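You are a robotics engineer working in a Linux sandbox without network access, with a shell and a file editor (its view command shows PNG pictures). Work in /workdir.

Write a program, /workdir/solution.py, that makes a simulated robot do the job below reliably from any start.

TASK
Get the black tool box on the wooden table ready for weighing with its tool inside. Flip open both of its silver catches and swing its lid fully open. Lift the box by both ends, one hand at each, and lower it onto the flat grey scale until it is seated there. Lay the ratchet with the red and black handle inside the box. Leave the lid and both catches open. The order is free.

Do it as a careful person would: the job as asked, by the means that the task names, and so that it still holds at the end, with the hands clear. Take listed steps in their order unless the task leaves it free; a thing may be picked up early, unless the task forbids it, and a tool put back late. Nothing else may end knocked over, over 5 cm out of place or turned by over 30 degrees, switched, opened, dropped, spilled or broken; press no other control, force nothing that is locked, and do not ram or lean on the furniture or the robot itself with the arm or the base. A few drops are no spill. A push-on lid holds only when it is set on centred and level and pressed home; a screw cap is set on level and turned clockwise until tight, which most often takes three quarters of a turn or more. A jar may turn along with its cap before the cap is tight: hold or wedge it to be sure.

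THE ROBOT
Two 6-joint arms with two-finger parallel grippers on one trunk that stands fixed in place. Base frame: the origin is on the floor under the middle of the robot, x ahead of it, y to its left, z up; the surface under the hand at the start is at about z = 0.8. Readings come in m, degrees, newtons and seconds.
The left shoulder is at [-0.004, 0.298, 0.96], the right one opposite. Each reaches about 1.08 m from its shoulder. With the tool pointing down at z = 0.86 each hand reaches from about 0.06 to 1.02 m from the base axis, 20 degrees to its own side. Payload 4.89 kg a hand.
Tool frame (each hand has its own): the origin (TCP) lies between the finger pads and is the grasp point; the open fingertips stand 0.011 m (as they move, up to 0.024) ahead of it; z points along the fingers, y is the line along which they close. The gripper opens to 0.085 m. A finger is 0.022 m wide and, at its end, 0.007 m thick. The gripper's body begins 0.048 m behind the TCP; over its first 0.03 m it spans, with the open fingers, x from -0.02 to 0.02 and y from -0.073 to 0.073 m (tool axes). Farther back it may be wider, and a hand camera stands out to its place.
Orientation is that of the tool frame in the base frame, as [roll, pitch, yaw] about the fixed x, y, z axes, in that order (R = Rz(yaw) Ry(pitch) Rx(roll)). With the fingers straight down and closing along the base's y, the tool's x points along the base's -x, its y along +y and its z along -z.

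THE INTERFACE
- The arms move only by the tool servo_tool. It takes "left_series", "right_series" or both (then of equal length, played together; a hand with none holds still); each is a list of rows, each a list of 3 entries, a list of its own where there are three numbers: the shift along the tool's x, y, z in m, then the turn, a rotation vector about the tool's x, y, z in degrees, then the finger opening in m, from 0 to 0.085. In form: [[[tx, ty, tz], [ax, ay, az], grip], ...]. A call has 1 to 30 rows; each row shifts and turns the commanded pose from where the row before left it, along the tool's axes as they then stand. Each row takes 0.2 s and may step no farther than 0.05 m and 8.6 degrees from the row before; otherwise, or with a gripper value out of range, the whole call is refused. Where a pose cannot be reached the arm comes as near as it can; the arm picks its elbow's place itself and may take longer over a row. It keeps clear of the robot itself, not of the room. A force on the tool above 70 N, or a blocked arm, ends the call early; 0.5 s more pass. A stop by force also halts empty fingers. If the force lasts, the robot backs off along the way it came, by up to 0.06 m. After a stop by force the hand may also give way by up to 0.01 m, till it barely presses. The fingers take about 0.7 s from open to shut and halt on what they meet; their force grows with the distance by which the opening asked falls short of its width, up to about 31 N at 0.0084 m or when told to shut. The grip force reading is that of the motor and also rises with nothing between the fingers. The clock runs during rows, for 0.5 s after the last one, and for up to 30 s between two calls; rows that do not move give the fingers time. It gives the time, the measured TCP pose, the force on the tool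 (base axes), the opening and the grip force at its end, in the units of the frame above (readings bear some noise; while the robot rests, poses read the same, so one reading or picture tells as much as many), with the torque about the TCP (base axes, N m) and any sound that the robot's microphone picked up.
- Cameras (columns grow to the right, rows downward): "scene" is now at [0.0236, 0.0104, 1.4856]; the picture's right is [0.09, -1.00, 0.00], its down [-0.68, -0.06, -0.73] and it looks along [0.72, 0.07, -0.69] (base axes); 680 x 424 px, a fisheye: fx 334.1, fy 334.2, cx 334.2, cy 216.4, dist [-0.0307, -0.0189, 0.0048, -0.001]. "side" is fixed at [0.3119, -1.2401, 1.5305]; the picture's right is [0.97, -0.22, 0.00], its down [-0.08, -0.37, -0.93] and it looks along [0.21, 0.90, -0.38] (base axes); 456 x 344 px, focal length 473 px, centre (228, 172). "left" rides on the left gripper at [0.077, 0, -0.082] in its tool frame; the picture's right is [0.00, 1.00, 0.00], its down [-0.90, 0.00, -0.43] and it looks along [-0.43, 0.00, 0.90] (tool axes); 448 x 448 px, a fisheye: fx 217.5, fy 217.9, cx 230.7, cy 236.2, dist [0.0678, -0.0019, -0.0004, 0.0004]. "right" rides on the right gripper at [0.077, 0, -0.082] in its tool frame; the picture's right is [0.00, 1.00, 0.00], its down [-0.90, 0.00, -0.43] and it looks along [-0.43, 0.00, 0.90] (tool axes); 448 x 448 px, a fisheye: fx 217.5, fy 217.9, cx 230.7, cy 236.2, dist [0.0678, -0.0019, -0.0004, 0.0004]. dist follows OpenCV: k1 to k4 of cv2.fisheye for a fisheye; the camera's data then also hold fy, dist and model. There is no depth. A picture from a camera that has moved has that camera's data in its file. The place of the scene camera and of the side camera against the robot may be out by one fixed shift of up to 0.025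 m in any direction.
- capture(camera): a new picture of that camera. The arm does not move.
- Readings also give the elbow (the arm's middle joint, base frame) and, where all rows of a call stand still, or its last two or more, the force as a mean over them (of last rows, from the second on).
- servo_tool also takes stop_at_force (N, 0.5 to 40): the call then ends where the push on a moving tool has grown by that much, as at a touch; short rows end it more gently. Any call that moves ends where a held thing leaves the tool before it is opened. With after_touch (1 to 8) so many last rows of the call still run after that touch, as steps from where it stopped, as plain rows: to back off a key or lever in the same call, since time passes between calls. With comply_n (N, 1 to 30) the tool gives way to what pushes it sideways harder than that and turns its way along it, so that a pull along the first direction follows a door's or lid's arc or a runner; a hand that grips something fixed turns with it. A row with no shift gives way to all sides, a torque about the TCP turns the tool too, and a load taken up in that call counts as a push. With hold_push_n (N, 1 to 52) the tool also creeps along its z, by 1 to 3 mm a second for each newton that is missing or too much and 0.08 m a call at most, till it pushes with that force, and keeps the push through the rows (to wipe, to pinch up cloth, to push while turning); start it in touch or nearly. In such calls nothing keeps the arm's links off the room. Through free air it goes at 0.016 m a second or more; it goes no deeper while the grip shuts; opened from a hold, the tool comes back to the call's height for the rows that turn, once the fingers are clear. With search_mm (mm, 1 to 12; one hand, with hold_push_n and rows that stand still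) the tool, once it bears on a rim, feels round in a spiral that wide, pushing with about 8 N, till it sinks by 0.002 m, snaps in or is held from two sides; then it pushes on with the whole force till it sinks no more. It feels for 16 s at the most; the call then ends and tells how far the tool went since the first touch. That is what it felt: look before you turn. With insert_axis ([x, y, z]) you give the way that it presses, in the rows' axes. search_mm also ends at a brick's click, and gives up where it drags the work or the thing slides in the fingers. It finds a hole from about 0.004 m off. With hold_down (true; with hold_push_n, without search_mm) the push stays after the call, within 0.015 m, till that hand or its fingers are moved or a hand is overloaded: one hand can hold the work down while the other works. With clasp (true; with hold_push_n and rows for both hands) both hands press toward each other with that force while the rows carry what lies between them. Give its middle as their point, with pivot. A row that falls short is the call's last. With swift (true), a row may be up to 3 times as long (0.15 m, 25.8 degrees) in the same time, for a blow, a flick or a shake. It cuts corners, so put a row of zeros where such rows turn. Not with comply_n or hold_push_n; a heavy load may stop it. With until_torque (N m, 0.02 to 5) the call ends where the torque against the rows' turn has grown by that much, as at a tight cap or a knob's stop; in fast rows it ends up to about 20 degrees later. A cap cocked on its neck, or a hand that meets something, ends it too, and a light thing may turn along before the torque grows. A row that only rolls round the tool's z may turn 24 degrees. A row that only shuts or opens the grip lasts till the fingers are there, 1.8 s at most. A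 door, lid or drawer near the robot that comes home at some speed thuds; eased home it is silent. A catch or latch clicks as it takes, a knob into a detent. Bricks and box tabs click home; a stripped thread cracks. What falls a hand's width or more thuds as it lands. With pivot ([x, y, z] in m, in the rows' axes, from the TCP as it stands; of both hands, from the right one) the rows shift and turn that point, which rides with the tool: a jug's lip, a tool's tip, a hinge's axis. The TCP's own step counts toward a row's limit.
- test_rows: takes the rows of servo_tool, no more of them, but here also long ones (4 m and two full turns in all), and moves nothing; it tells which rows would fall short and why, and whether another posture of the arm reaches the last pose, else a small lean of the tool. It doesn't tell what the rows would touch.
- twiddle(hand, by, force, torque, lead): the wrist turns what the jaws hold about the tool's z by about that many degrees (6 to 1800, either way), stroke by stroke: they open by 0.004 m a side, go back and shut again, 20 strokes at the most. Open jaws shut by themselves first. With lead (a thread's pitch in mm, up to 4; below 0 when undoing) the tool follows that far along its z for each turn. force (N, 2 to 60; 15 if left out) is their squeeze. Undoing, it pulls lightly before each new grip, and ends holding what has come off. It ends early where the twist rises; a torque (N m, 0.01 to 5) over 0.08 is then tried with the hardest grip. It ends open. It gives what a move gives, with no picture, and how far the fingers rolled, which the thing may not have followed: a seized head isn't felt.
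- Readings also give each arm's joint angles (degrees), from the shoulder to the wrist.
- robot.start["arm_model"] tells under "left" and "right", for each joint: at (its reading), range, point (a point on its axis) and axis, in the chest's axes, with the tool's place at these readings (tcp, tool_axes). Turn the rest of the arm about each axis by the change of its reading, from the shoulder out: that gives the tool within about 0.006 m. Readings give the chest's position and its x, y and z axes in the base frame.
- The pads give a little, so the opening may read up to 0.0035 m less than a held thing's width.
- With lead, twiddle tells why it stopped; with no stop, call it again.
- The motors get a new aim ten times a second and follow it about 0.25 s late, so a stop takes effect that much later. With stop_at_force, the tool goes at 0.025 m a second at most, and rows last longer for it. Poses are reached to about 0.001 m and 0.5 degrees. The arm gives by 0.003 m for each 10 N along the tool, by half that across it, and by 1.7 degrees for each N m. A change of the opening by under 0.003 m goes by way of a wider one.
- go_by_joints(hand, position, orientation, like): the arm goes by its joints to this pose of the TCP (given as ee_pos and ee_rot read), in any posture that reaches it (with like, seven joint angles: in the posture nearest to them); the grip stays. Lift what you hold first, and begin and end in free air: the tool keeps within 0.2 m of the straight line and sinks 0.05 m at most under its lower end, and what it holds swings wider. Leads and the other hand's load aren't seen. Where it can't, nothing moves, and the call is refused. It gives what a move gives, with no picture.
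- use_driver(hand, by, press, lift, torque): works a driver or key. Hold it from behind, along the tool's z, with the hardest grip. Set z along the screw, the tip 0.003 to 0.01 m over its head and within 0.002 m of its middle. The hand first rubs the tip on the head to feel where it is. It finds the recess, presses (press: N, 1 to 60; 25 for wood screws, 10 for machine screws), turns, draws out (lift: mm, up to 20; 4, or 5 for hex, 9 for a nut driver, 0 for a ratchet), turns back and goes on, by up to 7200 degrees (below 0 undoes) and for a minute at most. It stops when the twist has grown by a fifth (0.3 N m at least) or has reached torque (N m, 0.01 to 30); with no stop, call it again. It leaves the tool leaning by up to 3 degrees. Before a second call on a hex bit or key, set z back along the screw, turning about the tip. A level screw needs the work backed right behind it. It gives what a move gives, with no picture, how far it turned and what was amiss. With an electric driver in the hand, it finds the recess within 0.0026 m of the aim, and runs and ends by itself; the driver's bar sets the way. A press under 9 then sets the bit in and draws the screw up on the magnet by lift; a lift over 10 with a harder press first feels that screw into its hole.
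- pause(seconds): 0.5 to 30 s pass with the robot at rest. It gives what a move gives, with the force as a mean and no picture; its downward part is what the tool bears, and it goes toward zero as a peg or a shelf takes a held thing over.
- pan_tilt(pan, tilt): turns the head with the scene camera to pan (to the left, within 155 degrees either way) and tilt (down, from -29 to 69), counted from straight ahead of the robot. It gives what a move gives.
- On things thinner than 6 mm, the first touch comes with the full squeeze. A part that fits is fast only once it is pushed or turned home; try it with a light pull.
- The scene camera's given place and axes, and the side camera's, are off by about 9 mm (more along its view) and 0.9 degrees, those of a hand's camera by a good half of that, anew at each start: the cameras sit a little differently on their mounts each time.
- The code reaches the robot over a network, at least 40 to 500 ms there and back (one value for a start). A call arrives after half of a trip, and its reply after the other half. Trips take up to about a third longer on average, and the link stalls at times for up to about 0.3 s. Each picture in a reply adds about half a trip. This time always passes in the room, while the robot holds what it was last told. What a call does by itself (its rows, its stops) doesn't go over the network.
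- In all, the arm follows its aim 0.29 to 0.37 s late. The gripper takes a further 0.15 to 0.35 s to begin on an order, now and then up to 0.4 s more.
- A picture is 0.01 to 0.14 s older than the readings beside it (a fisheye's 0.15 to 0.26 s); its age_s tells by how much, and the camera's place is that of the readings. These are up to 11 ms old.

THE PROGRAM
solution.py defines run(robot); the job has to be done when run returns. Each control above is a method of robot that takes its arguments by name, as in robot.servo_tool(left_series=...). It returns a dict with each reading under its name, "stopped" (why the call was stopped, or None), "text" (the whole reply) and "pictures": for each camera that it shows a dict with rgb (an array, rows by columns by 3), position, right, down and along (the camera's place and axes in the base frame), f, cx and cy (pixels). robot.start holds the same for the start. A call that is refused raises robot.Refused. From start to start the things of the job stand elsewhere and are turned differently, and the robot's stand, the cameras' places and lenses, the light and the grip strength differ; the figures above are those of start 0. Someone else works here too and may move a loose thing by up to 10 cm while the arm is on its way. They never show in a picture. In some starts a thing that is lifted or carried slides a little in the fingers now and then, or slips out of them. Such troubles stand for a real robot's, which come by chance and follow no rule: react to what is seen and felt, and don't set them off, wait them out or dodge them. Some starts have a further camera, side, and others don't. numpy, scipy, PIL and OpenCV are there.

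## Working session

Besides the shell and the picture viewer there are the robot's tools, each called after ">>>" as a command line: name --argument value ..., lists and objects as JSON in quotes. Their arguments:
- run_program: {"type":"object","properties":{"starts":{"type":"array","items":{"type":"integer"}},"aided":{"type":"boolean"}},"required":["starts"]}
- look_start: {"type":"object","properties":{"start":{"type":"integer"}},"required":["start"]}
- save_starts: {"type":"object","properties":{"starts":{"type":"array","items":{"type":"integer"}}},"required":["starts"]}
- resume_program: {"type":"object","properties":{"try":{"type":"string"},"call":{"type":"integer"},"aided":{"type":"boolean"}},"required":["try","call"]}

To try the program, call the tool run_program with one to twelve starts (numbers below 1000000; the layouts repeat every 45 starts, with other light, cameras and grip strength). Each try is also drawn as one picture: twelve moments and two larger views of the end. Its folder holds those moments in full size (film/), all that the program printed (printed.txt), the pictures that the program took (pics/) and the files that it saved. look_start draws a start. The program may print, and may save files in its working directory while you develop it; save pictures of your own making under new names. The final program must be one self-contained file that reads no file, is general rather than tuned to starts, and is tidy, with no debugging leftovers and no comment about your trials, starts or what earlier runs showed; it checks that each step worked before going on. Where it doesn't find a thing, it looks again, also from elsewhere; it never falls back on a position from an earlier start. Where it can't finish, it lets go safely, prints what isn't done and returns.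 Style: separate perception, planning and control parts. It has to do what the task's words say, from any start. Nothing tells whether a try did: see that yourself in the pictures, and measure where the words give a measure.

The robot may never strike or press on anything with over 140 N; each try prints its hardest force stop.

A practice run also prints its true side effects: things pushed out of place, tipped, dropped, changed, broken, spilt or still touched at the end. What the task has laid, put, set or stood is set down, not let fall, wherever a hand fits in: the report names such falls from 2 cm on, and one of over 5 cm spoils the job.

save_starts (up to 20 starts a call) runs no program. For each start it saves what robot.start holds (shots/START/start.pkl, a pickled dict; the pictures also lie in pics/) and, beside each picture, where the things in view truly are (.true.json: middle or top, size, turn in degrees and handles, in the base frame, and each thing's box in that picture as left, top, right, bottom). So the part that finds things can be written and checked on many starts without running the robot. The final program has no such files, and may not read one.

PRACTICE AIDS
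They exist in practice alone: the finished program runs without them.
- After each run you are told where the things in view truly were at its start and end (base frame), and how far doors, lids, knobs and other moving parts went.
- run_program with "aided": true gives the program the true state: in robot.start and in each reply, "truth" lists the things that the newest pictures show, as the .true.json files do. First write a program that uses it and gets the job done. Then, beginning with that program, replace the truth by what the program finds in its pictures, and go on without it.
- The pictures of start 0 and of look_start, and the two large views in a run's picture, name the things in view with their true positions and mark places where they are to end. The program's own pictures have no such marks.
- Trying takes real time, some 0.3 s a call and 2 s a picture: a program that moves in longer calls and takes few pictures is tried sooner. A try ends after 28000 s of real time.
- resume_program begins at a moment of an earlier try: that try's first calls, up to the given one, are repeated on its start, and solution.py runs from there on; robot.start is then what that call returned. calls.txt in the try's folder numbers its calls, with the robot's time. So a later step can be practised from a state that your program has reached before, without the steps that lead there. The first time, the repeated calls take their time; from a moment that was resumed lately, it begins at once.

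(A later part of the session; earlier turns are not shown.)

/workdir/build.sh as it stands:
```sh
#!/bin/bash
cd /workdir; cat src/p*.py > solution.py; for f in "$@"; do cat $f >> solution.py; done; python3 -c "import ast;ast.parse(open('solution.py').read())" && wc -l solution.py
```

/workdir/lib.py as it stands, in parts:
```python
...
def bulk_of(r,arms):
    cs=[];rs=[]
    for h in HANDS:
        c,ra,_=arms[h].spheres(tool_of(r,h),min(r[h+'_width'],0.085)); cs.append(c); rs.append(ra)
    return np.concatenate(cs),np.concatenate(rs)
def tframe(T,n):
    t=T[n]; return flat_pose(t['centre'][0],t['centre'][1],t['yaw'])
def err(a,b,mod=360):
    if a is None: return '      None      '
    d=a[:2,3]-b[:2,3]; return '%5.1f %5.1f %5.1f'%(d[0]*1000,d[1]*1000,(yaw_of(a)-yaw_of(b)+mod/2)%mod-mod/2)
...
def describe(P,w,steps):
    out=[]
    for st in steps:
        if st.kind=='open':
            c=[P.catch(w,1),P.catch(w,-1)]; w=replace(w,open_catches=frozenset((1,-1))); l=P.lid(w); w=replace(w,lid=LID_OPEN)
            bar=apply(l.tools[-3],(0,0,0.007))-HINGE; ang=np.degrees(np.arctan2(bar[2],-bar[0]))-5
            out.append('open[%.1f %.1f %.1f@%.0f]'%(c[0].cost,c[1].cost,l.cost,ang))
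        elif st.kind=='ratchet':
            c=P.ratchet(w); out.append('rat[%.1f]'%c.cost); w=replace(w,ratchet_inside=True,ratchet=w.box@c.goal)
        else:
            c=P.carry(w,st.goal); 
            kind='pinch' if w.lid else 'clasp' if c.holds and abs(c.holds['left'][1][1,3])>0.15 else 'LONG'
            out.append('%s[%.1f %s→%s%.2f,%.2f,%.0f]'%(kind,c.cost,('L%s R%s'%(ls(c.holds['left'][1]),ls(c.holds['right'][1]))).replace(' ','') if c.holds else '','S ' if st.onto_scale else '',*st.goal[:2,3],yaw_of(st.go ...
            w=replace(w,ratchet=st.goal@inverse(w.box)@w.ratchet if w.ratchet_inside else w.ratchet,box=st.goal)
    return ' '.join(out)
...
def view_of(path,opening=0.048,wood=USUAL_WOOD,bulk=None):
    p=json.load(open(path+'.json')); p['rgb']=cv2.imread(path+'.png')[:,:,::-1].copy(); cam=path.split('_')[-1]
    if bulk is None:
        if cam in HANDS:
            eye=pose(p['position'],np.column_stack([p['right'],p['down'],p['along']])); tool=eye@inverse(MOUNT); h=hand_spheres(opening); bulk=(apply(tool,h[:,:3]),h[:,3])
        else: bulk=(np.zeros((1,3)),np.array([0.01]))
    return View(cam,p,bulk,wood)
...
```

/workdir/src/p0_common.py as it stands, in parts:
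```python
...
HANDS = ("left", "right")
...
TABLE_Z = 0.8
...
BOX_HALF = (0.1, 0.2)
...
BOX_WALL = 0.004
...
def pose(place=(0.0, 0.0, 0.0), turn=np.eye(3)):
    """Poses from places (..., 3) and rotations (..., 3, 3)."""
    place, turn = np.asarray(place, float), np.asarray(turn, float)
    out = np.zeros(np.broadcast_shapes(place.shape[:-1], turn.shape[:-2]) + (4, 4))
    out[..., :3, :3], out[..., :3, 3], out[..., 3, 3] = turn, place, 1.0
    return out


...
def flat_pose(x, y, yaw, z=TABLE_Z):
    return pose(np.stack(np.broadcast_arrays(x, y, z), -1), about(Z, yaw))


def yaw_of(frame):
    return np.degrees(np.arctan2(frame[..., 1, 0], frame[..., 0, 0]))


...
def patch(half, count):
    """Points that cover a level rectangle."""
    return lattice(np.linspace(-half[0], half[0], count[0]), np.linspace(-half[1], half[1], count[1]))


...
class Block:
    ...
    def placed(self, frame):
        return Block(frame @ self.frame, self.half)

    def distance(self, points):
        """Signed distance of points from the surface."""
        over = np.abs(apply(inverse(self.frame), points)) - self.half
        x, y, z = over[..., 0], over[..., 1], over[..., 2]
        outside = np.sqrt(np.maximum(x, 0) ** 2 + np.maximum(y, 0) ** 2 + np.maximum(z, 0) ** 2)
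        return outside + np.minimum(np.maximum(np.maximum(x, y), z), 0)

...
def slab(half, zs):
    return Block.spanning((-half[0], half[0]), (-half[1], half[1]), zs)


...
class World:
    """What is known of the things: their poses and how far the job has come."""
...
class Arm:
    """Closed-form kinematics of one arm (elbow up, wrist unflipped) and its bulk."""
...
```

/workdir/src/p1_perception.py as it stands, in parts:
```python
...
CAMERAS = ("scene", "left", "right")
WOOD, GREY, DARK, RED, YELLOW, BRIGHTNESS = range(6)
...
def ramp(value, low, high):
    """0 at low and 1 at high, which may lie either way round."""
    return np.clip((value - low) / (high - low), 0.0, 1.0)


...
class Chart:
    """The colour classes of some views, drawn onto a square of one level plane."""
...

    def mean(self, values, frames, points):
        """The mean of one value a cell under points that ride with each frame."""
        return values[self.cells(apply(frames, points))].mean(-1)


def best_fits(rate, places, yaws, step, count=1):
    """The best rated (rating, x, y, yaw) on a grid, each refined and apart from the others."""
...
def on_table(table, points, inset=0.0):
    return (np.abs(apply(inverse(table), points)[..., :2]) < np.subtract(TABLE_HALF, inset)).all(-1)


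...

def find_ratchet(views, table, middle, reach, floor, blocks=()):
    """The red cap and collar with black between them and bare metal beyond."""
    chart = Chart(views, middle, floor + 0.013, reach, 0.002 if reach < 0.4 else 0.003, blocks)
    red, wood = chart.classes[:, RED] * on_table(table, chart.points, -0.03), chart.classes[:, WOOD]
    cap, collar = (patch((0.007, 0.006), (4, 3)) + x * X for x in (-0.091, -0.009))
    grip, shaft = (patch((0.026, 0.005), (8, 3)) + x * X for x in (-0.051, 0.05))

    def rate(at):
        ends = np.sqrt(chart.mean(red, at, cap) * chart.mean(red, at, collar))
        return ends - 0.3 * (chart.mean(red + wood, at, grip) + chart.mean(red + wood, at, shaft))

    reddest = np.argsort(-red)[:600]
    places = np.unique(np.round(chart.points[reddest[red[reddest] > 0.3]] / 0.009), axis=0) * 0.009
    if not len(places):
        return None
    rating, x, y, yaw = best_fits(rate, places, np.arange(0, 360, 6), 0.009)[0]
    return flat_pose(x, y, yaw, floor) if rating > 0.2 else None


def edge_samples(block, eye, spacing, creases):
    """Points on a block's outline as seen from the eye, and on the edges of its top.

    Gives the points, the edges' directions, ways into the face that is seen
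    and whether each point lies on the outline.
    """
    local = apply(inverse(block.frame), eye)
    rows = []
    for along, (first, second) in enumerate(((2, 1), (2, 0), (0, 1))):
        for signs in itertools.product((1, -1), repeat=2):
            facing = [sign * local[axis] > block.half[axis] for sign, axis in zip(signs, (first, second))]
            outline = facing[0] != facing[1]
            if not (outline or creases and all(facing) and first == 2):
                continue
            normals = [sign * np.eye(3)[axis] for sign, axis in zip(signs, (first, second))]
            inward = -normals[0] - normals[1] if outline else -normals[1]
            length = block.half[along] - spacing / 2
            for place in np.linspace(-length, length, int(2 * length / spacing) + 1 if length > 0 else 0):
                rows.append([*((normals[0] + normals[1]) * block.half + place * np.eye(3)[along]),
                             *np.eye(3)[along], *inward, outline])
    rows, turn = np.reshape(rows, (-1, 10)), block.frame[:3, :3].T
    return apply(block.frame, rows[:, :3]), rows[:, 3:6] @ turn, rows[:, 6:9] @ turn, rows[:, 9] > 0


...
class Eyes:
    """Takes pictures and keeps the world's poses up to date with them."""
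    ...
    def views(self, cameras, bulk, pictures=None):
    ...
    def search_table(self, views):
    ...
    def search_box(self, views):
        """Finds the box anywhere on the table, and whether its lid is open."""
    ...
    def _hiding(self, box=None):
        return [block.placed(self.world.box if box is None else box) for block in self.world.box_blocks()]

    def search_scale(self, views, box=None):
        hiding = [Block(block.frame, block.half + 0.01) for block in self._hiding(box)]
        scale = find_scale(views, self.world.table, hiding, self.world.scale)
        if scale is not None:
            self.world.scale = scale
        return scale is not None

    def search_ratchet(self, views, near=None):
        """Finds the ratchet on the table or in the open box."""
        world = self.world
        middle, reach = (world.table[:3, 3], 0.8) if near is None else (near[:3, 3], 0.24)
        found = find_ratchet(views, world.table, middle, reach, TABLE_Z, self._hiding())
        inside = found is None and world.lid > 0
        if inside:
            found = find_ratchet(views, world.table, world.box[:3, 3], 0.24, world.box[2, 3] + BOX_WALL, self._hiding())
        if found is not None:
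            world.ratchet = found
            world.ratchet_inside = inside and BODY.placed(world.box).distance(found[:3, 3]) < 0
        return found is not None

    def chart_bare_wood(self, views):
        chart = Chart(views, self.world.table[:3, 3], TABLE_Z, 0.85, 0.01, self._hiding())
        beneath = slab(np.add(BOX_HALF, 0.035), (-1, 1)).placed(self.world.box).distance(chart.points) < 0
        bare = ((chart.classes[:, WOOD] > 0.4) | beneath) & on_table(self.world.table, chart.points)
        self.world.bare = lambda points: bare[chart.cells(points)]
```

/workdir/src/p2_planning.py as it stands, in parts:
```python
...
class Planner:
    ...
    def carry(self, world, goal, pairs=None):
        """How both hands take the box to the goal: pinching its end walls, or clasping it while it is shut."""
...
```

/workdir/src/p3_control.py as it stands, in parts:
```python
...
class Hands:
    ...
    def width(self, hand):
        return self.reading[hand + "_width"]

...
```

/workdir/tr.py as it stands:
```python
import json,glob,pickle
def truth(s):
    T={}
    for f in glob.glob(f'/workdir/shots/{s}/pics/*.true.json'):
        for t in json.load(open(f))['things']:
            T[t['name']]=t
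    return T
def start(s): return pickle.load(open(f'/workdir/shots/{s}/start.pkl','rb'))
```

View /workdir/pics/a.png

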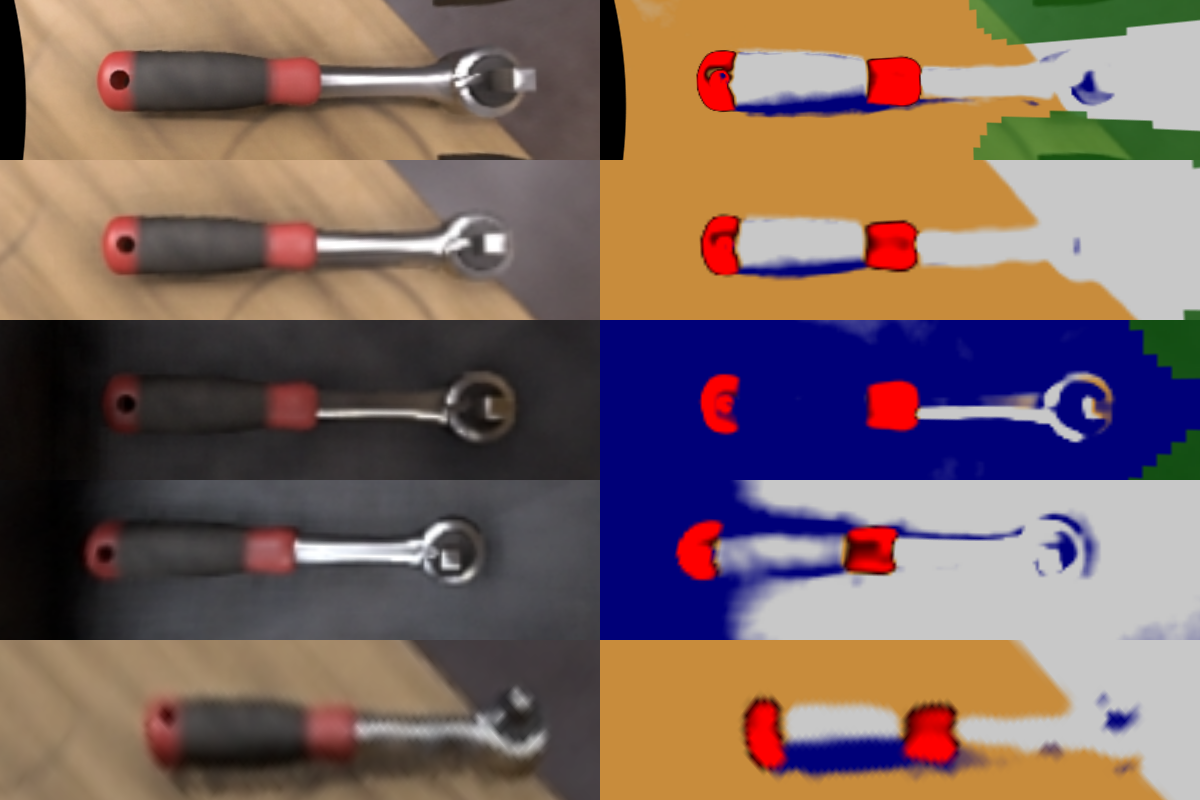

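```bash
cd /workdir && python3 - <<'EOF'
import re
p='src/p1_perception.py'; s=open(p).read()
a=s.index('def find_ratchet('); b=s.index('def edge_samples(')
s=s[:a]+'''def find_ratchet(views, middle, reach, floor, allowed, blocks):
    """The red cap and collar with black between them and a thin metal shaft beyond.

    Gives a rating and the pose. allowed tells for points whether the ratchet may lie there.
    """
    chart = Chart(views, middle, floor + 0.013, reach, 0.002 if reach < 0.4 else 0.003, blocks)
    red, wood, brightness = chart.classes[:, [RED, WOOD, BRIGHTNESS]].T
    red = red * allowed(chart.points)
    gleam = chart.filtered(chart.filtered(brightness, cv2.MORPH_TOPHAT, 0.026) * chart.seen, cv2.MORPH_DILATE, 0.008)
    metal = np.maximum(ramp(gleam, 0.25, 0.7), chart.filtered(wood, cv2.MORPH_BLACKHAT, 0.04)) * chart.seen
    cap, collar = patch((0.006, 0.012), (4, 7)) - 0.090 * X, patch((0.011, 0.010), (6, 6)) - 0.004 * X
    grip, shaft = (patch((0.027, 0.005), (8, 3)) + x * X for x in (-0.05, 0.042))

    def rate(at):
        ends = np.sqrt(chart.mean(red, at, cap) * chart.mean(red, at, collar))
        return ends * (1 + 0.5 * chart.mean(metal - red, at, shaft)) - 0.4 * chart.mean(red + wood, at, grip)

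    reddest = np.argsort(-red)[:600]
    places = np.unique(np.round(chart.points[reddest[red[reddest] > 0.3]] / 0.009), axis=0) * 0.009
    if not len(places):
        return 0.0, None
    rating, x, y, yaw = best_fits(rate, places, np.arange(0, 360, 6), 0.009, count=2)[0]
    return rating, flat_pose(x, y, yaw, floor)


'''+s[b:]
s=s.replace('''    def mean(self, values, frames, points):''','''    def filtered(self, values, operation, width):
        """One value a cell, put through a morphological filter with a disc of this width."""
        disc = cv2.getStructuringElement(cv2.MORPH_ELLIPSE, (int(width / self.cell) | 1,) * 2)
        return cv2.morphologyEx(values.reshape(self.size, -1).astype(np.float32), operation, disc).ravel()

    def mean(self, values, frames, points):''')
a=s.index('    def search_ratchet('); b=s.index('    def chart_bare_wood(')
s=s[:a]+'''    def search_ratchet(self, views, near=None):
        """Finds the ratchet on the table or in the open box."""
        world, hiding = self.world, self._hiding()
        within = slab(BOX_HALF, (-1.0, 1.0)).placed(world.box)
        middle, reach = (world.table[:3, 3], 0.8) if near is None else (near[:3, 3], 0.24)
        fits = [(*find_ratchet(views, middle, reach, TABLE_Z,
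                               lambda at: on_table(world.table, at, -0.03) & (within.distance(at) > 0), hiding), False)]
        if world.lid:
            fits.append((*find_ratchet(views, world.box[:3, 3], 0.24, world.box[2, 3] + BOX_WALL,
                                       lambda at: within.distance(at) < 0, hiding), True))
        rating, found, inside = max(fits, key=lambda fit: fit[0])
        if rating > 0.3:
            world.ratchet, world.ratchet_inside = found, inside
        return rating > 0.3

'''+s[b:]
open(p,'w').write(s)
EOF
cat > t5.py <<'EOF'
from lib import *
P='runs/010_start31/pics/'
out=flat_pose(0.409,-0.338,-133); ins=flat_pose(0.676,0.105,91,0.804)
for n in '059_right 062_right 071_right 074_right 085_right 087_right 022_scene 106_right 113_left 116_left 123_left 126_left 128_left 138_left 140_left'.split():
    fr=out if int(n[:3])<100 else ins
    v=view_of(P+n,0.048); t=time.time()
    r,f=find_ratchet([v],fr[:3,3],0.24,fr[2,3],lambda at:np.ones(len(at)),[])
    print(n,'%.2f'%r,err(f,fr),'%.1fs'%(time.time()-t))
EOF
python3 t5.py
cat > t2.py <<'EOF'
from lib import *
_fr=find_ratchet
def find_ratchet(*a):
    global RR
    r=_fr(*a); RR=r[0]; return r
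exec('',globals())
import lib; lib.find_ratchet=find_ratchet
for s in (list(map(int,sys.argv[1:])) or range(60)):
    t0=time.time()
    r=start(s); T=truth(s); arms={h:Arm(h,r) for h in HANDS}; b=bulk_of(r,arms)
    w=World(); E=Eyes(None,w); views=E.views(CAMERAS,b,r['pictures'])
    ok=E.search_table(views) and E.search_box(views)
    if not ok: print(s,'fail'); continue
    E.search_scale(views); E.search_ratchet(views)
    print('%2d'%s,'T %.3f %.3f %5.1f'%(*w.table[:2,3],yaw_of(w.table)),'| B',err(w.box,tframe(T,'tool box'),180),'| S',err(w.scale,tframe(T,'parts scale')),'| R %.2f'%RR,err(w.ratchet,tframe(T,'ratchet')),'%.1fs'%(time.time()-t0),flush=True)
EOF
python3 t2.py
```

```text
059_right 1.22  -1.8   1.6   1.0 0.0s
062_right 1.25   0.5   2.2  -0.1 0.0s
071_right 1.21  -2.8   2.7   0.3 0.0s
074_right 1.25   1.1   3.3  -0.1 0.0s
085_right 1.20  -1.8   2.8   0.2 0.0s
087_right 1.24   0.5   2.2  -0.5 0.0s
022_scene 1.11 -19.8 -10.2   0.2 0.0s
106_right 1.27   4.4   0.2  -1.3 0.0s
113_left 1.10  -3.4 -12.2  -0.4 0.0s
116_left 1.18   8.3  -3.8  -1.3 0.0s
123_left 1.08  -3.8 -11.0  -1.8 0.0s
126_left 1.20   8.3  -3.8  -1.3 0.0s
128_left 1.03   5.5  -2.1  -0.3 0.0s
138_left 1.09  -4.1 -11.0  -1.4 0.0s
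140_left 1.17   8.4  -3.8  -1.5 0.0s
 0 T 0.850 -0.004  -0.0 | B  -2.2  -4.6   0.1 | S  -1.8  -2.6  -1.5 | R 0.79   1.2  -3.5  -0.1 1.9s
 1 T 0.900 0.042  -0.0 | B  -2.0  -5.9  -0.4 | S  -0.1  -5.8   0.9 | R 0.62   2.8 -13.0  -0.9 1.7s
 2 T 0.849 0.095  -0.3 | B  -1.7  -2.0  -0.2 | S  -0.5  -1.2  -0.8 | R 0.94  -5.5  -4.2  -1.1 1.7s
 3 T 0.849 0.050  -0.0 | B  -0.4   0.6  -0.3 | S  -0.2   0.8   0.8 | R 0.95  -1.6  -0.4  -0.3 1.8s
 4 T 0.849 0.145  -0.1 | B  -1.4  -0.8  -0.3 | S  -0.8  -1.1  -1.9 | R 0.89  -2.7  -0.5   0.3 1.7s
 5 T 0.852 0.049   0.1 | B   2.1   1.1  -0.3 | S   1.5  -0.3  -0.2 | R 0.72   2.2  -1.5   1.1 1.8s
 6 T 0.847 0.053   0.2 | B  -2.9   0.8  -0.1 | S  -3.4   1.1  -0.7 | R 0.63   3.2  -5.0   0.7 2.3s
 7 T 0.854 0.051   0.1 | B   3.2  -0.5   0.3 | S   3.2  -2.5  -0.2 | R 0.79   5.5  -4.5  -0.5 2.2s
 8 T 1.048 -0.051 -90.2 | B  -3.0  -2.7  -0.5 | S  -3.5  -3.3  -1.7 | R 0.74  -5.1  -1.5  -1.0 2.1s
 9 T 0.851 0.099   0.0 | B   0.8  -0.3  -0.6 | S   2.6  -1.3  -0.4 | R 0.78   5.7  -3.5  -0.5 2.4s
10 T 0.852 0.051  -0.1 | B   2.9   1.1  -0.2 | S   1.5   3.7   0.1 | R 0.82   3.9  -2.2  -0.1 2.8s
11 T 0.856 -0.000   0.2 | B   5.7  -0.5   0.1 | S   4.5  -1.3   1.1 | R 0.56   5.5  -8.5  -0.7 2.8s
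12 T 0.848 -0.002   0.1 | B  -0.6  -1.2  -0.1 | S  -1.5  -2.3  -0.2 | R 0.74   2.1  -3.0  -0.4 2.9s
13 T 0.851 0.144   0.2 | B   0.1  -4.5   0.8 | S  -0.3  -8.0   0.2 | R 0.80   0.4  -6.8  -0.1 2.8s
14 T 0.852 0.246   0.1 | B   2.0  -2.2   0.5 | S   2.6  -3.3  -0.3 | R 0.74  -0.8  -3.0   0.7 2.5s
15 T 0.843 0.249   0.1 | B  -6.6  -0.7   0.3 | S  -7.6   1.0  -0.7 | R 0.76  -7.7  -3.5  -0.1 2.8s
16 T 0.906 0.043  -0.1 | B   5.0  -5.8   0.3 | S   5.5  -6.2   0.2 | R 0.88   1.5  -4.0  -0.6 2.6s
17 T 1.054 -0.047 -89.9 | B   2.8   0.4   0.1 | S   7.1   1.7   2.2 | R 0.68   0.4   1.9  -2.4 2.7s
18 T 0.850 -0.244 -179.7 | B   1.5   4.9  -0.2 | S  13.2   1.1 -176.9 | R 0.78  -2.6   6.0  -1.5 2.8s
19 T 0.902 0.052   0.1 | B   1.1   1.1   0.1 | S   3.9   1.0   0.3 | R 0.80  -2.9   2.6   0.5 2.7s
20 T 0.903 0.089  -0.4 | B   3.3  -9.4  -0.3 | S   4.7  -7.1  -0.2 | R 0.54   3.7 -14.7   0.1 2.9s
21 T 0.853 0.043  -0.3 | B   3.2  -5.1  -0.1 | S   3.8  -4.7  -0.6 | R 0.91   2.2  -2.7   0.1 2.7s
22 T 0.852 0.050   0.2 | B   1.1   1.2   0.7 | S   2.2  -0.5   0.2 | R 0.69   1.1  -2.2  -0.0 2.7s
23 T 0.856 0.102   0.4 | B   5.9   0.8   0.9 | S   4.0  -1.8   0.2 | R 0.84  11.0  -2.9   0.7 2.9s
24 T 0.851 0.044   0.1 | B  -1.7  -4.1   0.3 | S  -0.5  -3.8  -0.2 | R 0.80  -3.4  -9.0   0.4 3.0s
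25 T 0.852 0.050   0.1 | B   2.4  -0.8   0.2 | S   1.4   0.4  -0.6 | R 0.62   5.6  -5.1  -1.1 2.8s
26 T 0.846 0.043  -0.3 | B  -4.7  -4.0   0.9 | S  -6.0  -1.1  -1.5 | R 0.96  -6.1  -3.7  -0.4 2.7s
27 T 0.907 0.001  -0.1 | B   6.3   1.5   0.3 | S   6.4   1.8  -1.1 | R 0.68   7.0  -5.1   0.8 2.9s
28 T 0.854 0.098  -0.0 | B   3.1  -2.5  -0.4 | S   4.3  -1.6   0.9 | R 0.65   7.1  -1.8  -0.0 2.9s
29 T 0.902 -0.010  -0.2 | B   1.4  -7.8  -0.2 | S   8.2  -5.5   1.0 | R 0.89   2.0  -7.6  -0.2 2.9s
30 T 0.843 0.056   0.4 | B  -6.8   6.2  -0.1 | S  -5.9   2.7   1.4 | R 0.35  -2.1   8.9  -1.0 2.8s
31 T 0.850 0.043  -0.2 | B   0.0  -5.3   0.5 | S  -0.8  -6.2   0.8 | R 1.00  -2.3  -5.1   0.6 2.8s
32 T 0.851 0.039  -0.3 | B  -0.1 -10.3  -0.2 | S  -0.1  -9.0   0.6 | R 0.94  -1.0  -6.0  -1.9 2.8s
33 T 0.849 0.051   0.4 | B  -0.1   0.1  -0.0 | S  -0.6  -2.7   0.8 | R 0.83  -1.8  -0.8   0.9 2.8s
34 T 0.848 0.053  -0.0 | B  -0.6   2.4   0.2 | S  -0.2   4.9   0.5 | R 0.79   1.5   1.0  -0.1 2.8s
35 T 0.852 0.048  -0.3 | B   0.4  -1.1   0.2 | S   1.6   1.1   0.8 | R 0.84  -1.1   0.1  -0.5 2.7s
36 T 0.464 -0.650   0.4 | B   8.1  -3.0   0.1 | S  10.4   1.7   0.9 | R 0.36   3.5  -6.7   0.9 2.4s
37 T 0.845 0.092  -0.1 | B  -3.4  -5.7  -0.3 | S  -3.7  -4.7  -1.0 | R 0.88  -2.1  -5.2   1.5 2.3s
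38 T 0.846 0.048  -0.3 | B  -3.4  -2.6  -0.8 | S  -5.1  -1.3  -1.0 | R 0.84  -5.5   2.7  -1.5 2.5s
39 T 0.852 0.053   0.4 | B   1.5   1.8   0.1 | S   2.8  -0.7  -0.2 | R 0.92  -0.3  -3.2   0.8 2.7s
40 T 0.846 0.042  -0.1 | B  -2.9  -5.7  -0.1 | S  -3.2  -4.9   0.1 | R 0.87  -0.9  -4.3   1.2 2.7s
41 T 0.851 0.042  -0.1 | B   0.8  -5.0   0.0 | S   0.8  -4.1   0.4 | R 0.86  -0.7  -5.2   0.4 2.9s
42 T 0.854 0.150   0.0 | B   4.5   0.1   0.2 | S   4.5  -0.5  -0.2 | R 0.70  10.3  -2.0  -1.0 2.7s
43 T 0.902 0.099   0.0 | B   1.1  -1.6  -0.5 | S   2.9  -1.4   0.8 | R 0.68  -3.2  -5.0  -0.2 2.8s
44 T 0.908 0.054   0.0 | B   6.8   3.6  -0.3 | S   6.3   2.8  -1.9 | R 0.64   6.1   3.1   0.4 2.5s
45 T 0.857 -0.000  -0.0 | B   4.2  -0.9   0.1 | S   9.8   0.6  -0.9 | R 0.84   8.0  -0.1  -0.1 2.8s
46 T 0.904 0.051   0.1 | B   2.5   0.8  -0.5 | S   2.6   0.8   0.3 | R 0.63   6.7  -6.2   0.1 2.8s
47 T 0.851 0.093  -0.2 | B   0.3  -4.9  -0.1 | S   2.1  -4.1  -0.8 | R 0.95  -2.7  -6.5  -1.1 2.8s
48 T 0.856 0.047   0.1 | B   5.7  -2.0   0.2 | S   6.9  -2.1   0.8 | R 0.98   5.7  -3.2   0.9 2.8s
49 T 0.850 0.147  -0.2 | B   1.1  -0.2   0.0 | S   1.8  -0.6  -0.1 | R 0.83  -1.0   0.6  -0.1 2.7s
50 T 0.855 0.047   0.2 | B   6.0  -1.0   0.0 | S   4.3  -2.9  -0.3 | R 0.74   5.7  -5.5   1.1 2.8s
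51 T 0.851 0.053   0.0 | B   1.4   2.4  -0.3 | S   1.9   2.8  -0.2 | R 0.38   4.8  -1.0  -0.8 2.8s
52 T 0.850 0.046   0.3 | B  -0.2  -2.1   0.7 | S  -2.3  -9.4   2.8 | R 0.78   1.6  -7.9   1.4 2.8s
53 T 1.047 -0.056 -90.4 | B  -5.6  -5.0  -0.7 | S  -8.3   3.2  -0.5 | R 0.88  -4.0  -4.3  -0.2 2.5s
54 T 0.852 0.101   0.0 | B   1.6   1.4  -0.5 | S   3.8   0.0  -1.6 | R 0.78   6.9   0.5   0.6 2.7s
55 T 0.852 0.049  -0.2 | B   2.1  -2.6  -0.5 | S   1.0   1.7   0.1 | R 0.76   2.8  -4.4   0.2 2.7s
56 T 0.848 0.005   0.2 | B  -1.6   3.2  -0.0 | S  -3.2   3.9   1.1 | R 0.55  -4.1  -1.1  -1.5 2.7s
57 T 0.847 -0.003   0.2 | B  -0.8  -1.9   0.1 | S  -2.3  -3.4  -0.1 | R 0.79   1.5  -4.0  -0.4 2.6s
58 T 0.853 0.148  -0.0 | B   1.7  -1.0   0.7 | S   1.5  -1.2   0.2 | R 0.85  -1.3  -1.2   0.3 2.8s
59 T 0.846 0.245   0.0 | B  -4.5  -3.6   0.2 | S  -3.6  -4.7   0.2 | R 0.87  -5.9  -4.6  -0.0 2.9s
```

```bash
cd /workdir && python3 - <<'EOF'
s=open('lib.py').read()
s=s.replace("            c=P.carry(w,st.goal); ","            st=replace(st,goal=w.scale@st.goal) if st.onto_scale else st\n            c=P.carry(w,st.goal); ")
open('lib.py','w').write(s)
EOF
./build.sh dev.py; cat o1.txt o2.txt
```

```text
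2078 solution.py
 0 0.88  0.01  151 7.5 5.0 clasp[2.2 L-30,10R-0,-28→0.36,-0.06,180] open[0.0 0.0 0.3@103] pinch[1.5 L30,0R30,0→S 0.58,0.17,156] rat[0.0] n755 c21 6+3s
 1 0.75  0.27   59 8.8 inf  n1263 c493 14+40s
 2 0.68  0.31  144 6.1 6.2 open[0.0 0.0 1.9@103] pinch[2.6 L10,10R0,0→S 0.32,0.08,170] rat[0.0] n1239 c71 12+9s
 3 0.83  0.15   32 3.5 3.5 open[0.0 0.0 1.1@103] rat[0.0] pinch[2.2 L40,0R40,0→S 0.46,0.09,90] n63 c5 1+0s
 4 0.90  0.06   33 4.6 4.6 open[0.0 0.1 2.2@95] pinch[1.8 L0,0R50,0→S 0.52,0.19,50] rat[0.0] n63 c5 1+0s
 5 0.74 -0.01 -102 10.4 9.1 LONG[6.7 L45,-0R-19,14→0.66,-0.00,-30] open[0.0 0.0 0.4@103] rat[0.4] pinch[1.0 L0,0R-10,0→S 0.38,0.20,-59] n1117 c177 11+16s
 6 0.63  0.21   -4 1.4 1.4 open[0.0 0.0 0.3@103] rat[0.0] pinch[1.0 L0,0R0,0→S 0.34,0.17,-28] n63 c3 1+0s
 7 0.79  0.12    6 inf 8.0 open[0.0 0.0 0.9@103] rat[0.0] pinch[1.0 L0,0R10,0→0.72,-0.06,0] pinch[5.9 L0,10R-20,20→S 0.48,0.43,-71] n1401 c188 10+25s
 8 0.93 -0.17   85 15.2 15.2 LONG[7.5 L-14,-44R45,-0→S 0.96,0.17,58] open[0.0 1.2 2.1@103] rat[0.4] n135 c49 2+2s
 9 0.89  0.16 -162 7.4 4.9 clasp[2.2 L0,18R-30,-10→0.36,0.06,180] open[0.0 0.0 0.3@103] rat[0.4] pinch[1.5 L20,0R20,0→S 0.61,0.13,-142] n441 c13 7+1s
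10 0.66  0.14 -177 7.1 4.6 clasp[1.9 L0,10R-0,-28→0.60,-0.00,135] open[0.0 0.1 0.3@103] rat[0.0] pinch[1.6 L20,0R0,0→S 0.32,0.07,168] n1251 c59 12+11s
11 0.81  0.24  -90 inf inf  n1091 c8 8+1s
12 0.67 -0.18   -6 1.9 1.9 open[0.0 0.0 0.3@103] rat[0.2] pinch[1.0 L0,0R0,0→S 0.35,-0.18,-10] n63 c3 1+0s
13 0.82  0.10 -153 7.6 6.0 clasp[1.9 L0,28R-30,-28→0.54,0.24,-150] open[0.0 0.0 0.3@103] pinch[2.1 L20,0R20,0→0.72,0.06,150] rat[0.0] pinch[1.2 L20,0R0,0→S 0.41,0.03,146] n1141 c172 11+20s
14 0.94  0.16   19 6.8 4.3 clasp[2.5 L-0,-28R45,18→0.72,0.12,0] open[0.0 0.0 0.4@103] rat[0.0] pinch[1.7 L0,0R0,10→S 0.67,0.46,-47] n805 c5 6+0s
15 0.95  0.30  177 8.3 4.8 clasp[2.2 L-30,28R-30,-28→0.42,0.12,150] open[0.0 0.0 0.6@103] rat[0.1] pinch[1.2 L20,0R0,0→S 0.63,0.37,178] n493 c9 7+1s
16 0.86 -0.00   -2 4.2 4.2 open[0.0 0.0 2.4@86] rat[0.4] pinch[1.1 L10,0R10,0→S 0.59,-0.10,12] n63 c3 1+1s
17 0.92 -0.11   76 inf 13.5 LONG[7.2 L-25,-42R45,-0→0.84,-0.12,45] clasp[2.5 L-0,-28R45,10→0.72,-0.12,0] open[0.0 0.0 0.4@103] rat[0.0] pinch[2.7 L20,0R20,10→S 0.91,0.20,-14] n143 c51 2+2s
18 0.76 -0.17  164 inf inf  n395 c0 3+0s
19 0.91  0.25   -2 inf 7.3 open[0.0 0.0 1.5@95] pinch[2.6 L20,10R50,0→0.42,-0.00,-15] rat[0.0] pinch[1.4 L-10,0R-10,0→S 0.56,0.40,-61] n1247 c30 9+2s
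20 0.86  0.12   -5 3.3 3.3 open[0.0 0.0 1.5@95] rat[0.2] pinch[1.2 L10,0R20,0→S 0.51,0.23,32] n63 c3 1+0s
21 0.84  0.09 -170 5.3 5.3 clasp[1.8 L-15,28R-15,-28→S 0.58,0.02,122] open[0.0 0.1 0.3@103] rat[0.0] n477 c3 4+0s
22 0.89 -0.05   12 4.3 4.3 open[0.0 0.0 2.4@86] pinch[1.2 L10,0R20,0→S 0.60,0.08,49] rat[0.0] n63 c5 1+0s
23 0.69  0.04   85 2.9 2.9 open[0.0 0.1 0.8@103] rat[0.0] pinch[1.9 L-10,0R50,0→S 0.33,0.10,81] n63 c3 1+0s
24 0.86  0.19   -5 3.4 3.4 open[0.0 0.0 1.5@95] rat[0.0] pinch[1.9 L10,10R20,0→S 0.48,0.27,-1] n63 c7 1+0s
25 0.90  0.30   95 inf inf  n1105 c0 8+0s
26 0.89  0.16   18 5.4 4.6 clasp[2.3 L30,-18R30,18→0.72,-0.06,15] open[0.0 0.0 0.9@103] rat[0.0] pinch[1.0 L0,0R0,0→S 0.54,0.24,37] n841 c48 5+5s
27 0.85  0.07 -154 inf 7.1 clasp[3.1 L-15,10R-30,-28→0.48,-0.00,90] open[0.0 0.0 0.3@103] rat[0.0] pinch[2.1 L30,0R40,0→S 0.51,0.33,78] n1335 c56 11+7s
28 0.90  0.29  -29 4.4 4.4 open[0.1 0.0 1.5@95] rat[0.0] pinch[2.6 L30,10R40,0→S 0.51,0.24,-44] n63 c5 1+0s
29 0.72 -0.12  -68 3.9 3.9 open[0.0 0.0 0.3@103] pinch[2.2 L40,0R0,0→S 0.30,0.03,-31] rat[0.8] n63 c9 1+0s
30 0.84  0.25   29 6.3 4.8 clasp[3.2 L45,-10R45,18→0.72,0.18,15] open[0.0 0.0 0.4@103] pinch[1.0 L0,0R10,0→S 0.48,0.07,-12] rat[0.4] n683 c12 4+1s
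31 0.68  0.17    0 2.0 2.0 open[0.0 0.0 0.4@103] rat[0.0] pinch[1.0 L0,0R0,0→S 0.42,0.07,-52] n63 c3 1+0s
32 0.87  0.04  -18 3.7 3.7 open[0.0 0.0 1.6@95] pinch[1.2 L20,0R0,0→S 0.51,0.11,48] rat[0.0] n63 c5 1+0s
33 0.81  0.05  161 5.3 5.3 clasp[1.8 L-15,18R-0,-18→S 0.38,0.08,113] open[0.0 0.0 0.3@103] rat[0.0] n1051 c38 9+4s
34 0.74  0.18   21 2.3 2.3 open[0.0 0.0 0.4@103] pinch[1.2 L10,0R20,0→S 0.41,0.25,12] rat[0.4] n63 c7 1+0s
35 0.84 -0.08    2 3.1 3.1 open[0.0 0.0 1.5@95] rat[0.1] pinch[1.0 L10,0R0,0→S 0.55,0.02,44] n63 c3 1+0s
36 0.76 -0.97  -97 inf inf  n753 c0 5+0s
37 0.81  0.09   86 11.2 8.6 LONG[6.6 L-28,0R45,-0→0.66,-0.12,75] open[0.0 0.0 0.4@103] rat[0.0] pinch[1.4 L-10,0R20,0→S 0.46,0.17,96] n885 c4 9+1s
38 0.70  0.15  158 5.2 6.2 clasp[1.9 L0,10R-0,-28→0.66,-0.06,150] open[0.0 0.4 1.6@103] rat[0.2] pinch[1.4 L20,0R20,0→S 0.34,-0.02,-162] n1141 c168 8+23s
39 0.76  0.13   13 2.5 2.5 open[0.0 0.0 0.8@103] pinch[1.0 L0,0R10,0→S 0.45,-0.04,32] rat[0.0] n63 c5 1+0s
40 0.73 -0.07   27 2.4 2.4 open[0.0 0.0 0.8@103] rat[0.0] pinch[1.0 L0,0R0,0→S 0.38,0.09,60] n63 c3 1+0s
41 0.71  0.07  114 8.4 5.4 clasp[2.5 L-45,10R-0,-28→0.54,-0.00,135] open[0.0 0.0 0.3@103] rat[0.0] pinch[1.2 L20,0R0,0→S 0.31,0.13,174] n1277 c20 19+2s
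42 0.91  0.28  -18 4.8 4.8 open[0.0 0.0 1.5@95] pinch[1.9 L30,0R40,0→S 0.56,0.20,-38] rat[0.0] n63 c20 2+0s
43 0.91  0.30   21 inf 6.9 clasp[4.4 L30,-10R60,18→0.66,-0.00,0] open[0.0 0.0 0.4@103] pinch[1.2 L-10,0R-10,0→S 0.57,0.43,-52] rat[0.0] n1173 c131 10+14s
44 0.90  0.23  144 inf inf  n615 c0 5+0s
```

>>> run_program --starts '[0,3,16,33]' --aided true

```text
start 0: the program ran to its end; ended at 692 s after 342 calls; force stops 0; side effects: none; picture: runs/011_start0/film.png
truly, at the start (base frame, m): left tool box catch middle [0.912, -0.152, 0.918], turned to 0.0 degrees (shut 0.0, open 80.0); right tool box catch middle [1.035, 0.073, 0.918], turned to 0.0 degrees (shut 0.0, open 80.0); tool box lid middle [0.879, 0.012, 0.952], turned to -0.0 degrees (shut 0.0, open 105.0); tool box middle [0.876, 0.014, 0.86], turned 151.0 degrees; parts scale middle [0.567, 0.179, 0.809], turned -166.0 degrees; ratchet middle [0.428, -0.334, 0.816], turned -172.0 degrees
truly, at the end (base frame, m): left tool box catch middle [0.475, -0.206, 0.887], turned to 80.0 degrees (shut 0.0, open 80.0); right tool box catch middle [0.474, 0.091, 0.887], turned to 80.0 degrees (shut 0.0, open 80.0); tool box lid middle [0.205, -0.058, 1.015], turned to 105.0 degrees (shut 0.0, open 105.0); tool box middle [0.364, -0.058, 0.86], turned -180.0 degrees; parts scale middle [0.567, 0.179, 0.809], turned -166.0 degrees; ratchet middle [0.428, -0.334, 0.816], turned -172.0 degrees; inside of the tool box top [0.364, -0.058, 0.803], turned -180.0 degrees
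truly, parts that move: left tool box catch turns from 0 (shut) to 80 (open) degrees: 0 at the start, 0 to 80 on the way, 80 at the end; right tool box catch turns from 0 (shut) to 80 (open) degrees: 0 at the start, 0 to 80 on the way, 80 at the end; tool box lid turns from 0 (shut) to 105 (open) degrees: -0 at the start, -0 to 105 on the way, 105 at the end; parts scale tare button slides from 0 (shut) to 2 (open) mm: -0 at the start, -0 to -0 on the way, -0 at the end
plan: carry(0.36,-0.06,180) open carryS(-0.01,0.01,-38) ratchet 9s
Setback: the scale has been moved.
plan: carryS(-0.01,0.01,-45) ratchet 0s
Setback: the scale has been moved.
plan: carryS(-0.01,0.01,-45) ratchet 0s
Setback: the tool box has been moved.
plan: carryS(-0.01,0.01,-38) ratchet 0s
Setback: the scale has been moved.
plan: carryS(-0.01,0.01,-45) ratchet 0s
Setback: the scale has been moved.
plan: carryS(-0.01,0.01,-38) ratchet 0s
Setback: the tool box has been moved.
plan: carryS(-0.01,0.01,-45) ratchet 0s
Setback: the tool box has been moved.
plan: carryS(-0.01,0.01,-38) ratchet 0s
Setback: the tool box has been moved.
plan: carryS(-0.01,0.01,-38) ratchet 1s
Setback: the tool box has been moved.
plan: carryS(-0.01,0.01,-38) ratchet 1s
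Setback: the tool box has been moved.
plan: carryS(-0.01,0.01,-38) ratchet 1s
Setback: the tool box has been moved.
plan: carryS(-0.01,0.01,-38) ratchet 1s
Setback: the tool box has been moved.
Not done: the ratchet in the box, the box on the scale.
calls 342 clock 691.8

start 3: the program ran to its end; ended at 319 s after 122 calls; force stops 0; side effects: none; picture: runs/011_start3/film.png
truly, at the start (base frame, m): left tool box catch middle [0.67, 0.202, 0.918], turned to 0.0 degrees (shut 0.0, open 80.0); right tool box catch middle [0.805, -0.017, 0.918], turned to 0.0 degrees (shut 0.0, open 80.0); tool box lid middle [0.829, 0.149, 0.952], turned to -0.0 degrees (shut 0.0, open 105.0); tool box middle [0.832, 0.151, 0.86], turned 32.0 degrees; parts scale middle [0.464, 0.114, 0.809], turned 173.0 degrees; ratchet middle [0.451, -0.129, 0.816], turned -2.0 degrees
truly, at the end (base frame, m): left tool box catch middle [0.322, -0.027, 0.905], turned to 80.0 degrees (shut 0.0, open 80.0); right tool box catch middle [0.619, -0.018, 0.905], turned to 80.0 degrees (shut 0.0, open 80.0); tool box lid middle [0.462, 0.247, 1.033], turned to 105.0 degrees (shut 0.0, open 105.0); tool box middle [0.467, 0.088, 0.878], turned 92.0 degrees; parts scale middle [0.464, 0.114, 0.809], turned 174.0 degrees; ratchet middle [0.498, 0.088, 0.835], turned -178.0 degrees; inside of the tool box top [0.467, 0.088, 0.821], turned 92.0 degrees
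truly, parts that move: left tool box catch turns from 0 (shut) to 80 (open) degrees: 0 at the start, 0 to 80 on the way, 80 at the end; right tool box catch turns from 0 (shut) to 80 (open) degrees: 0 at the start, 0 to 80 on the way, 80 at the end; tool box lid turns from 0 (shut) to 105 (open) degrees: -0 at the start, -0 to 105 on the way, 105 at the end; parts scale tare button slides from 0 (shut) to 2 (open) mm: -0 at the start, -0 to -0 on the way, -0 at the end
plan: open ratchet carryS(-0.00,0.02,-83) 1s
Setback: a move was stopped: stopped in row 10 (left hand): the held thing left the tool; the commanded pose is now the measured one.
plan: ratchet carryS(-0.00,0.02,-83) 0s
The open box stands on the scale with the ratchet in it.
calls 122 clock 317.4

start 16: the program ran to its end; ended at 262 s after 100 calls; force stops 0; side effects: none; picture: runs/011_start16/film.png
truly, at the start (base frame, m): left tool box catch middle [0.756, 0.13, 0.918], turned to 0.0 degrees (shut 0.0, open 80.0); right tool box catch middle [0.749, -0.126, 0.918], turned to 0.0 degrees (shut 0.0, open 80.0); tool box lid middle [0.859, -0.001, 0.952], turned to -0.0 degrees (shut 0.0, open 105.0); tool box middle [0.863, -0.001, 0.86], turned -2.0 degrees; parts scale middle [0.581, -0.102, 0.809], turned -108.0 degrees; ratchet middle [0.701, -0.329, 0.816], turned -95.0 degrees; parts scale tare button middle [0.482, -0.128, 0.819], slid to -0.0 (shut 0.0, open 0.002)
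truly, at the end (base frame, m): left tool box catch middle [0.452, 0.02, 0.905], turned to 80.0 degrees (shut 0.0, open 80.0); right tool box catch middle [0.517, -0.27, 0.905], turned to 80.0 degrees (shut 0.0, open 80.0); tool box lid middle [0.748, -0.066, 1.033], turned to 105.0 degrees (shut 0.0, open 105.0); tool box middle [0.592, -0.1, 0.878], turned 13.0 degrees; parts scale middle [0.581, -0.102, 0.809], turned -108.0 degrees; ratchet middle [0.596, -0.162, 0.838], turned 88.0 degrees; inside of the tool box top [0.592, -0.1, 0.821], turned 13.0 degrees
truly, parts that move: left tool box catch turns from 0 (shut) to 80 (open) degrees: 0 at the start, 0 to 80 on the way, 80 at the end; right tool box catch turns from 0 (shut) to 80 (open) degrees: 0 at the start, 0 to 80 on the way, 80 at the end; tool box lid turns from 0 (shut) to 105 (open) degrees: -0 at the start, -0 to 105 on the way, 105 at the end; parts scale tare button slides from 0 (shut) to 2 (open) mm: -0 at the start, -0 to -0 on the way, -0 at the end
plan: open ratchet carryS(-0.01,0.01,120) 1s
The open box stands on the scale with the ratchet in it.
calls 100 clock 259.9

start 33: the program ran to its end; ended at 328 s after 135 calls; force stops 0; side effects: none; picture: runs/011_start33/film.png
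truly, at the start (base frame, m): left tool box catch middle [0.877, -0.106, 0.918], turned to 0.0 degrees (shut 0.0, open 80.0); right tool box catch middle [0.962, 0.136, 0.918], turned to 0.0 degrees (shut 0.0, open 80.0); tool box lid middle [0.819, 0.051, 0.952], turned to -0.0 degrees (shut 0.0, open 105.0); tool box middle [0.815, 0.052, 0.86], turned 161.0 degrees; parts scale middle [0.383, 0.07, 0.809], turned 8.0 degrees; ratchet middle [0.58, -0.119, 0.816], turned -71.0 degrees
truly, at the end (base frame, m): left tool box catch middle [0.393, -0.107, 0.905], turned to 80.0 degrees (shut 0.0, open 80.0); right tool box catch middle [0.539, 0.151, 0.905], turned to 80.0 degrees (shut 0.0, open 80.0); tool box lid middle [0.231, 0.155, 1.033], turned to 105.0 degrees (shut 0.0, open 105.0); tool box middle [0.37, 0.077, 0.878], turned 150.0 degrees; parts scale middle [0.383, 0.07, 0.809], turned 8.0 degrees; ratchet middle [0.38, 0.099, 0.838], turned -119.0 degrees; inside of the tool box top [0.37, 0.077, 0.821], turned 150.0 degrees
truly, parts that move: left tool box catch turns from 0 (shut) to 80 (open) degrees: 0 at the start, 0 to 80 on the way, 80 at the end; right tool box catch turns from 0 (shut) to 80 (open) degrees: 0 at the start, 0 to 80 on the way, 80 at the end; tool box lid turns from 0 (shut) to 105 (open) degrees: -0 at the start, -0 to 105 on the way, 105 at the end; parts scale tare button slides from 0 (shut) to 2 (open) mm: -0 at the start, -0 to -0 on the way, -0 at the end
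plan: carry(0.60,0.18,-150) open carryS(-0.01,0.01,142) ratchet 6s
The open box stands on the scale with the ratchet in it.
calls 135 clock 326.6
```

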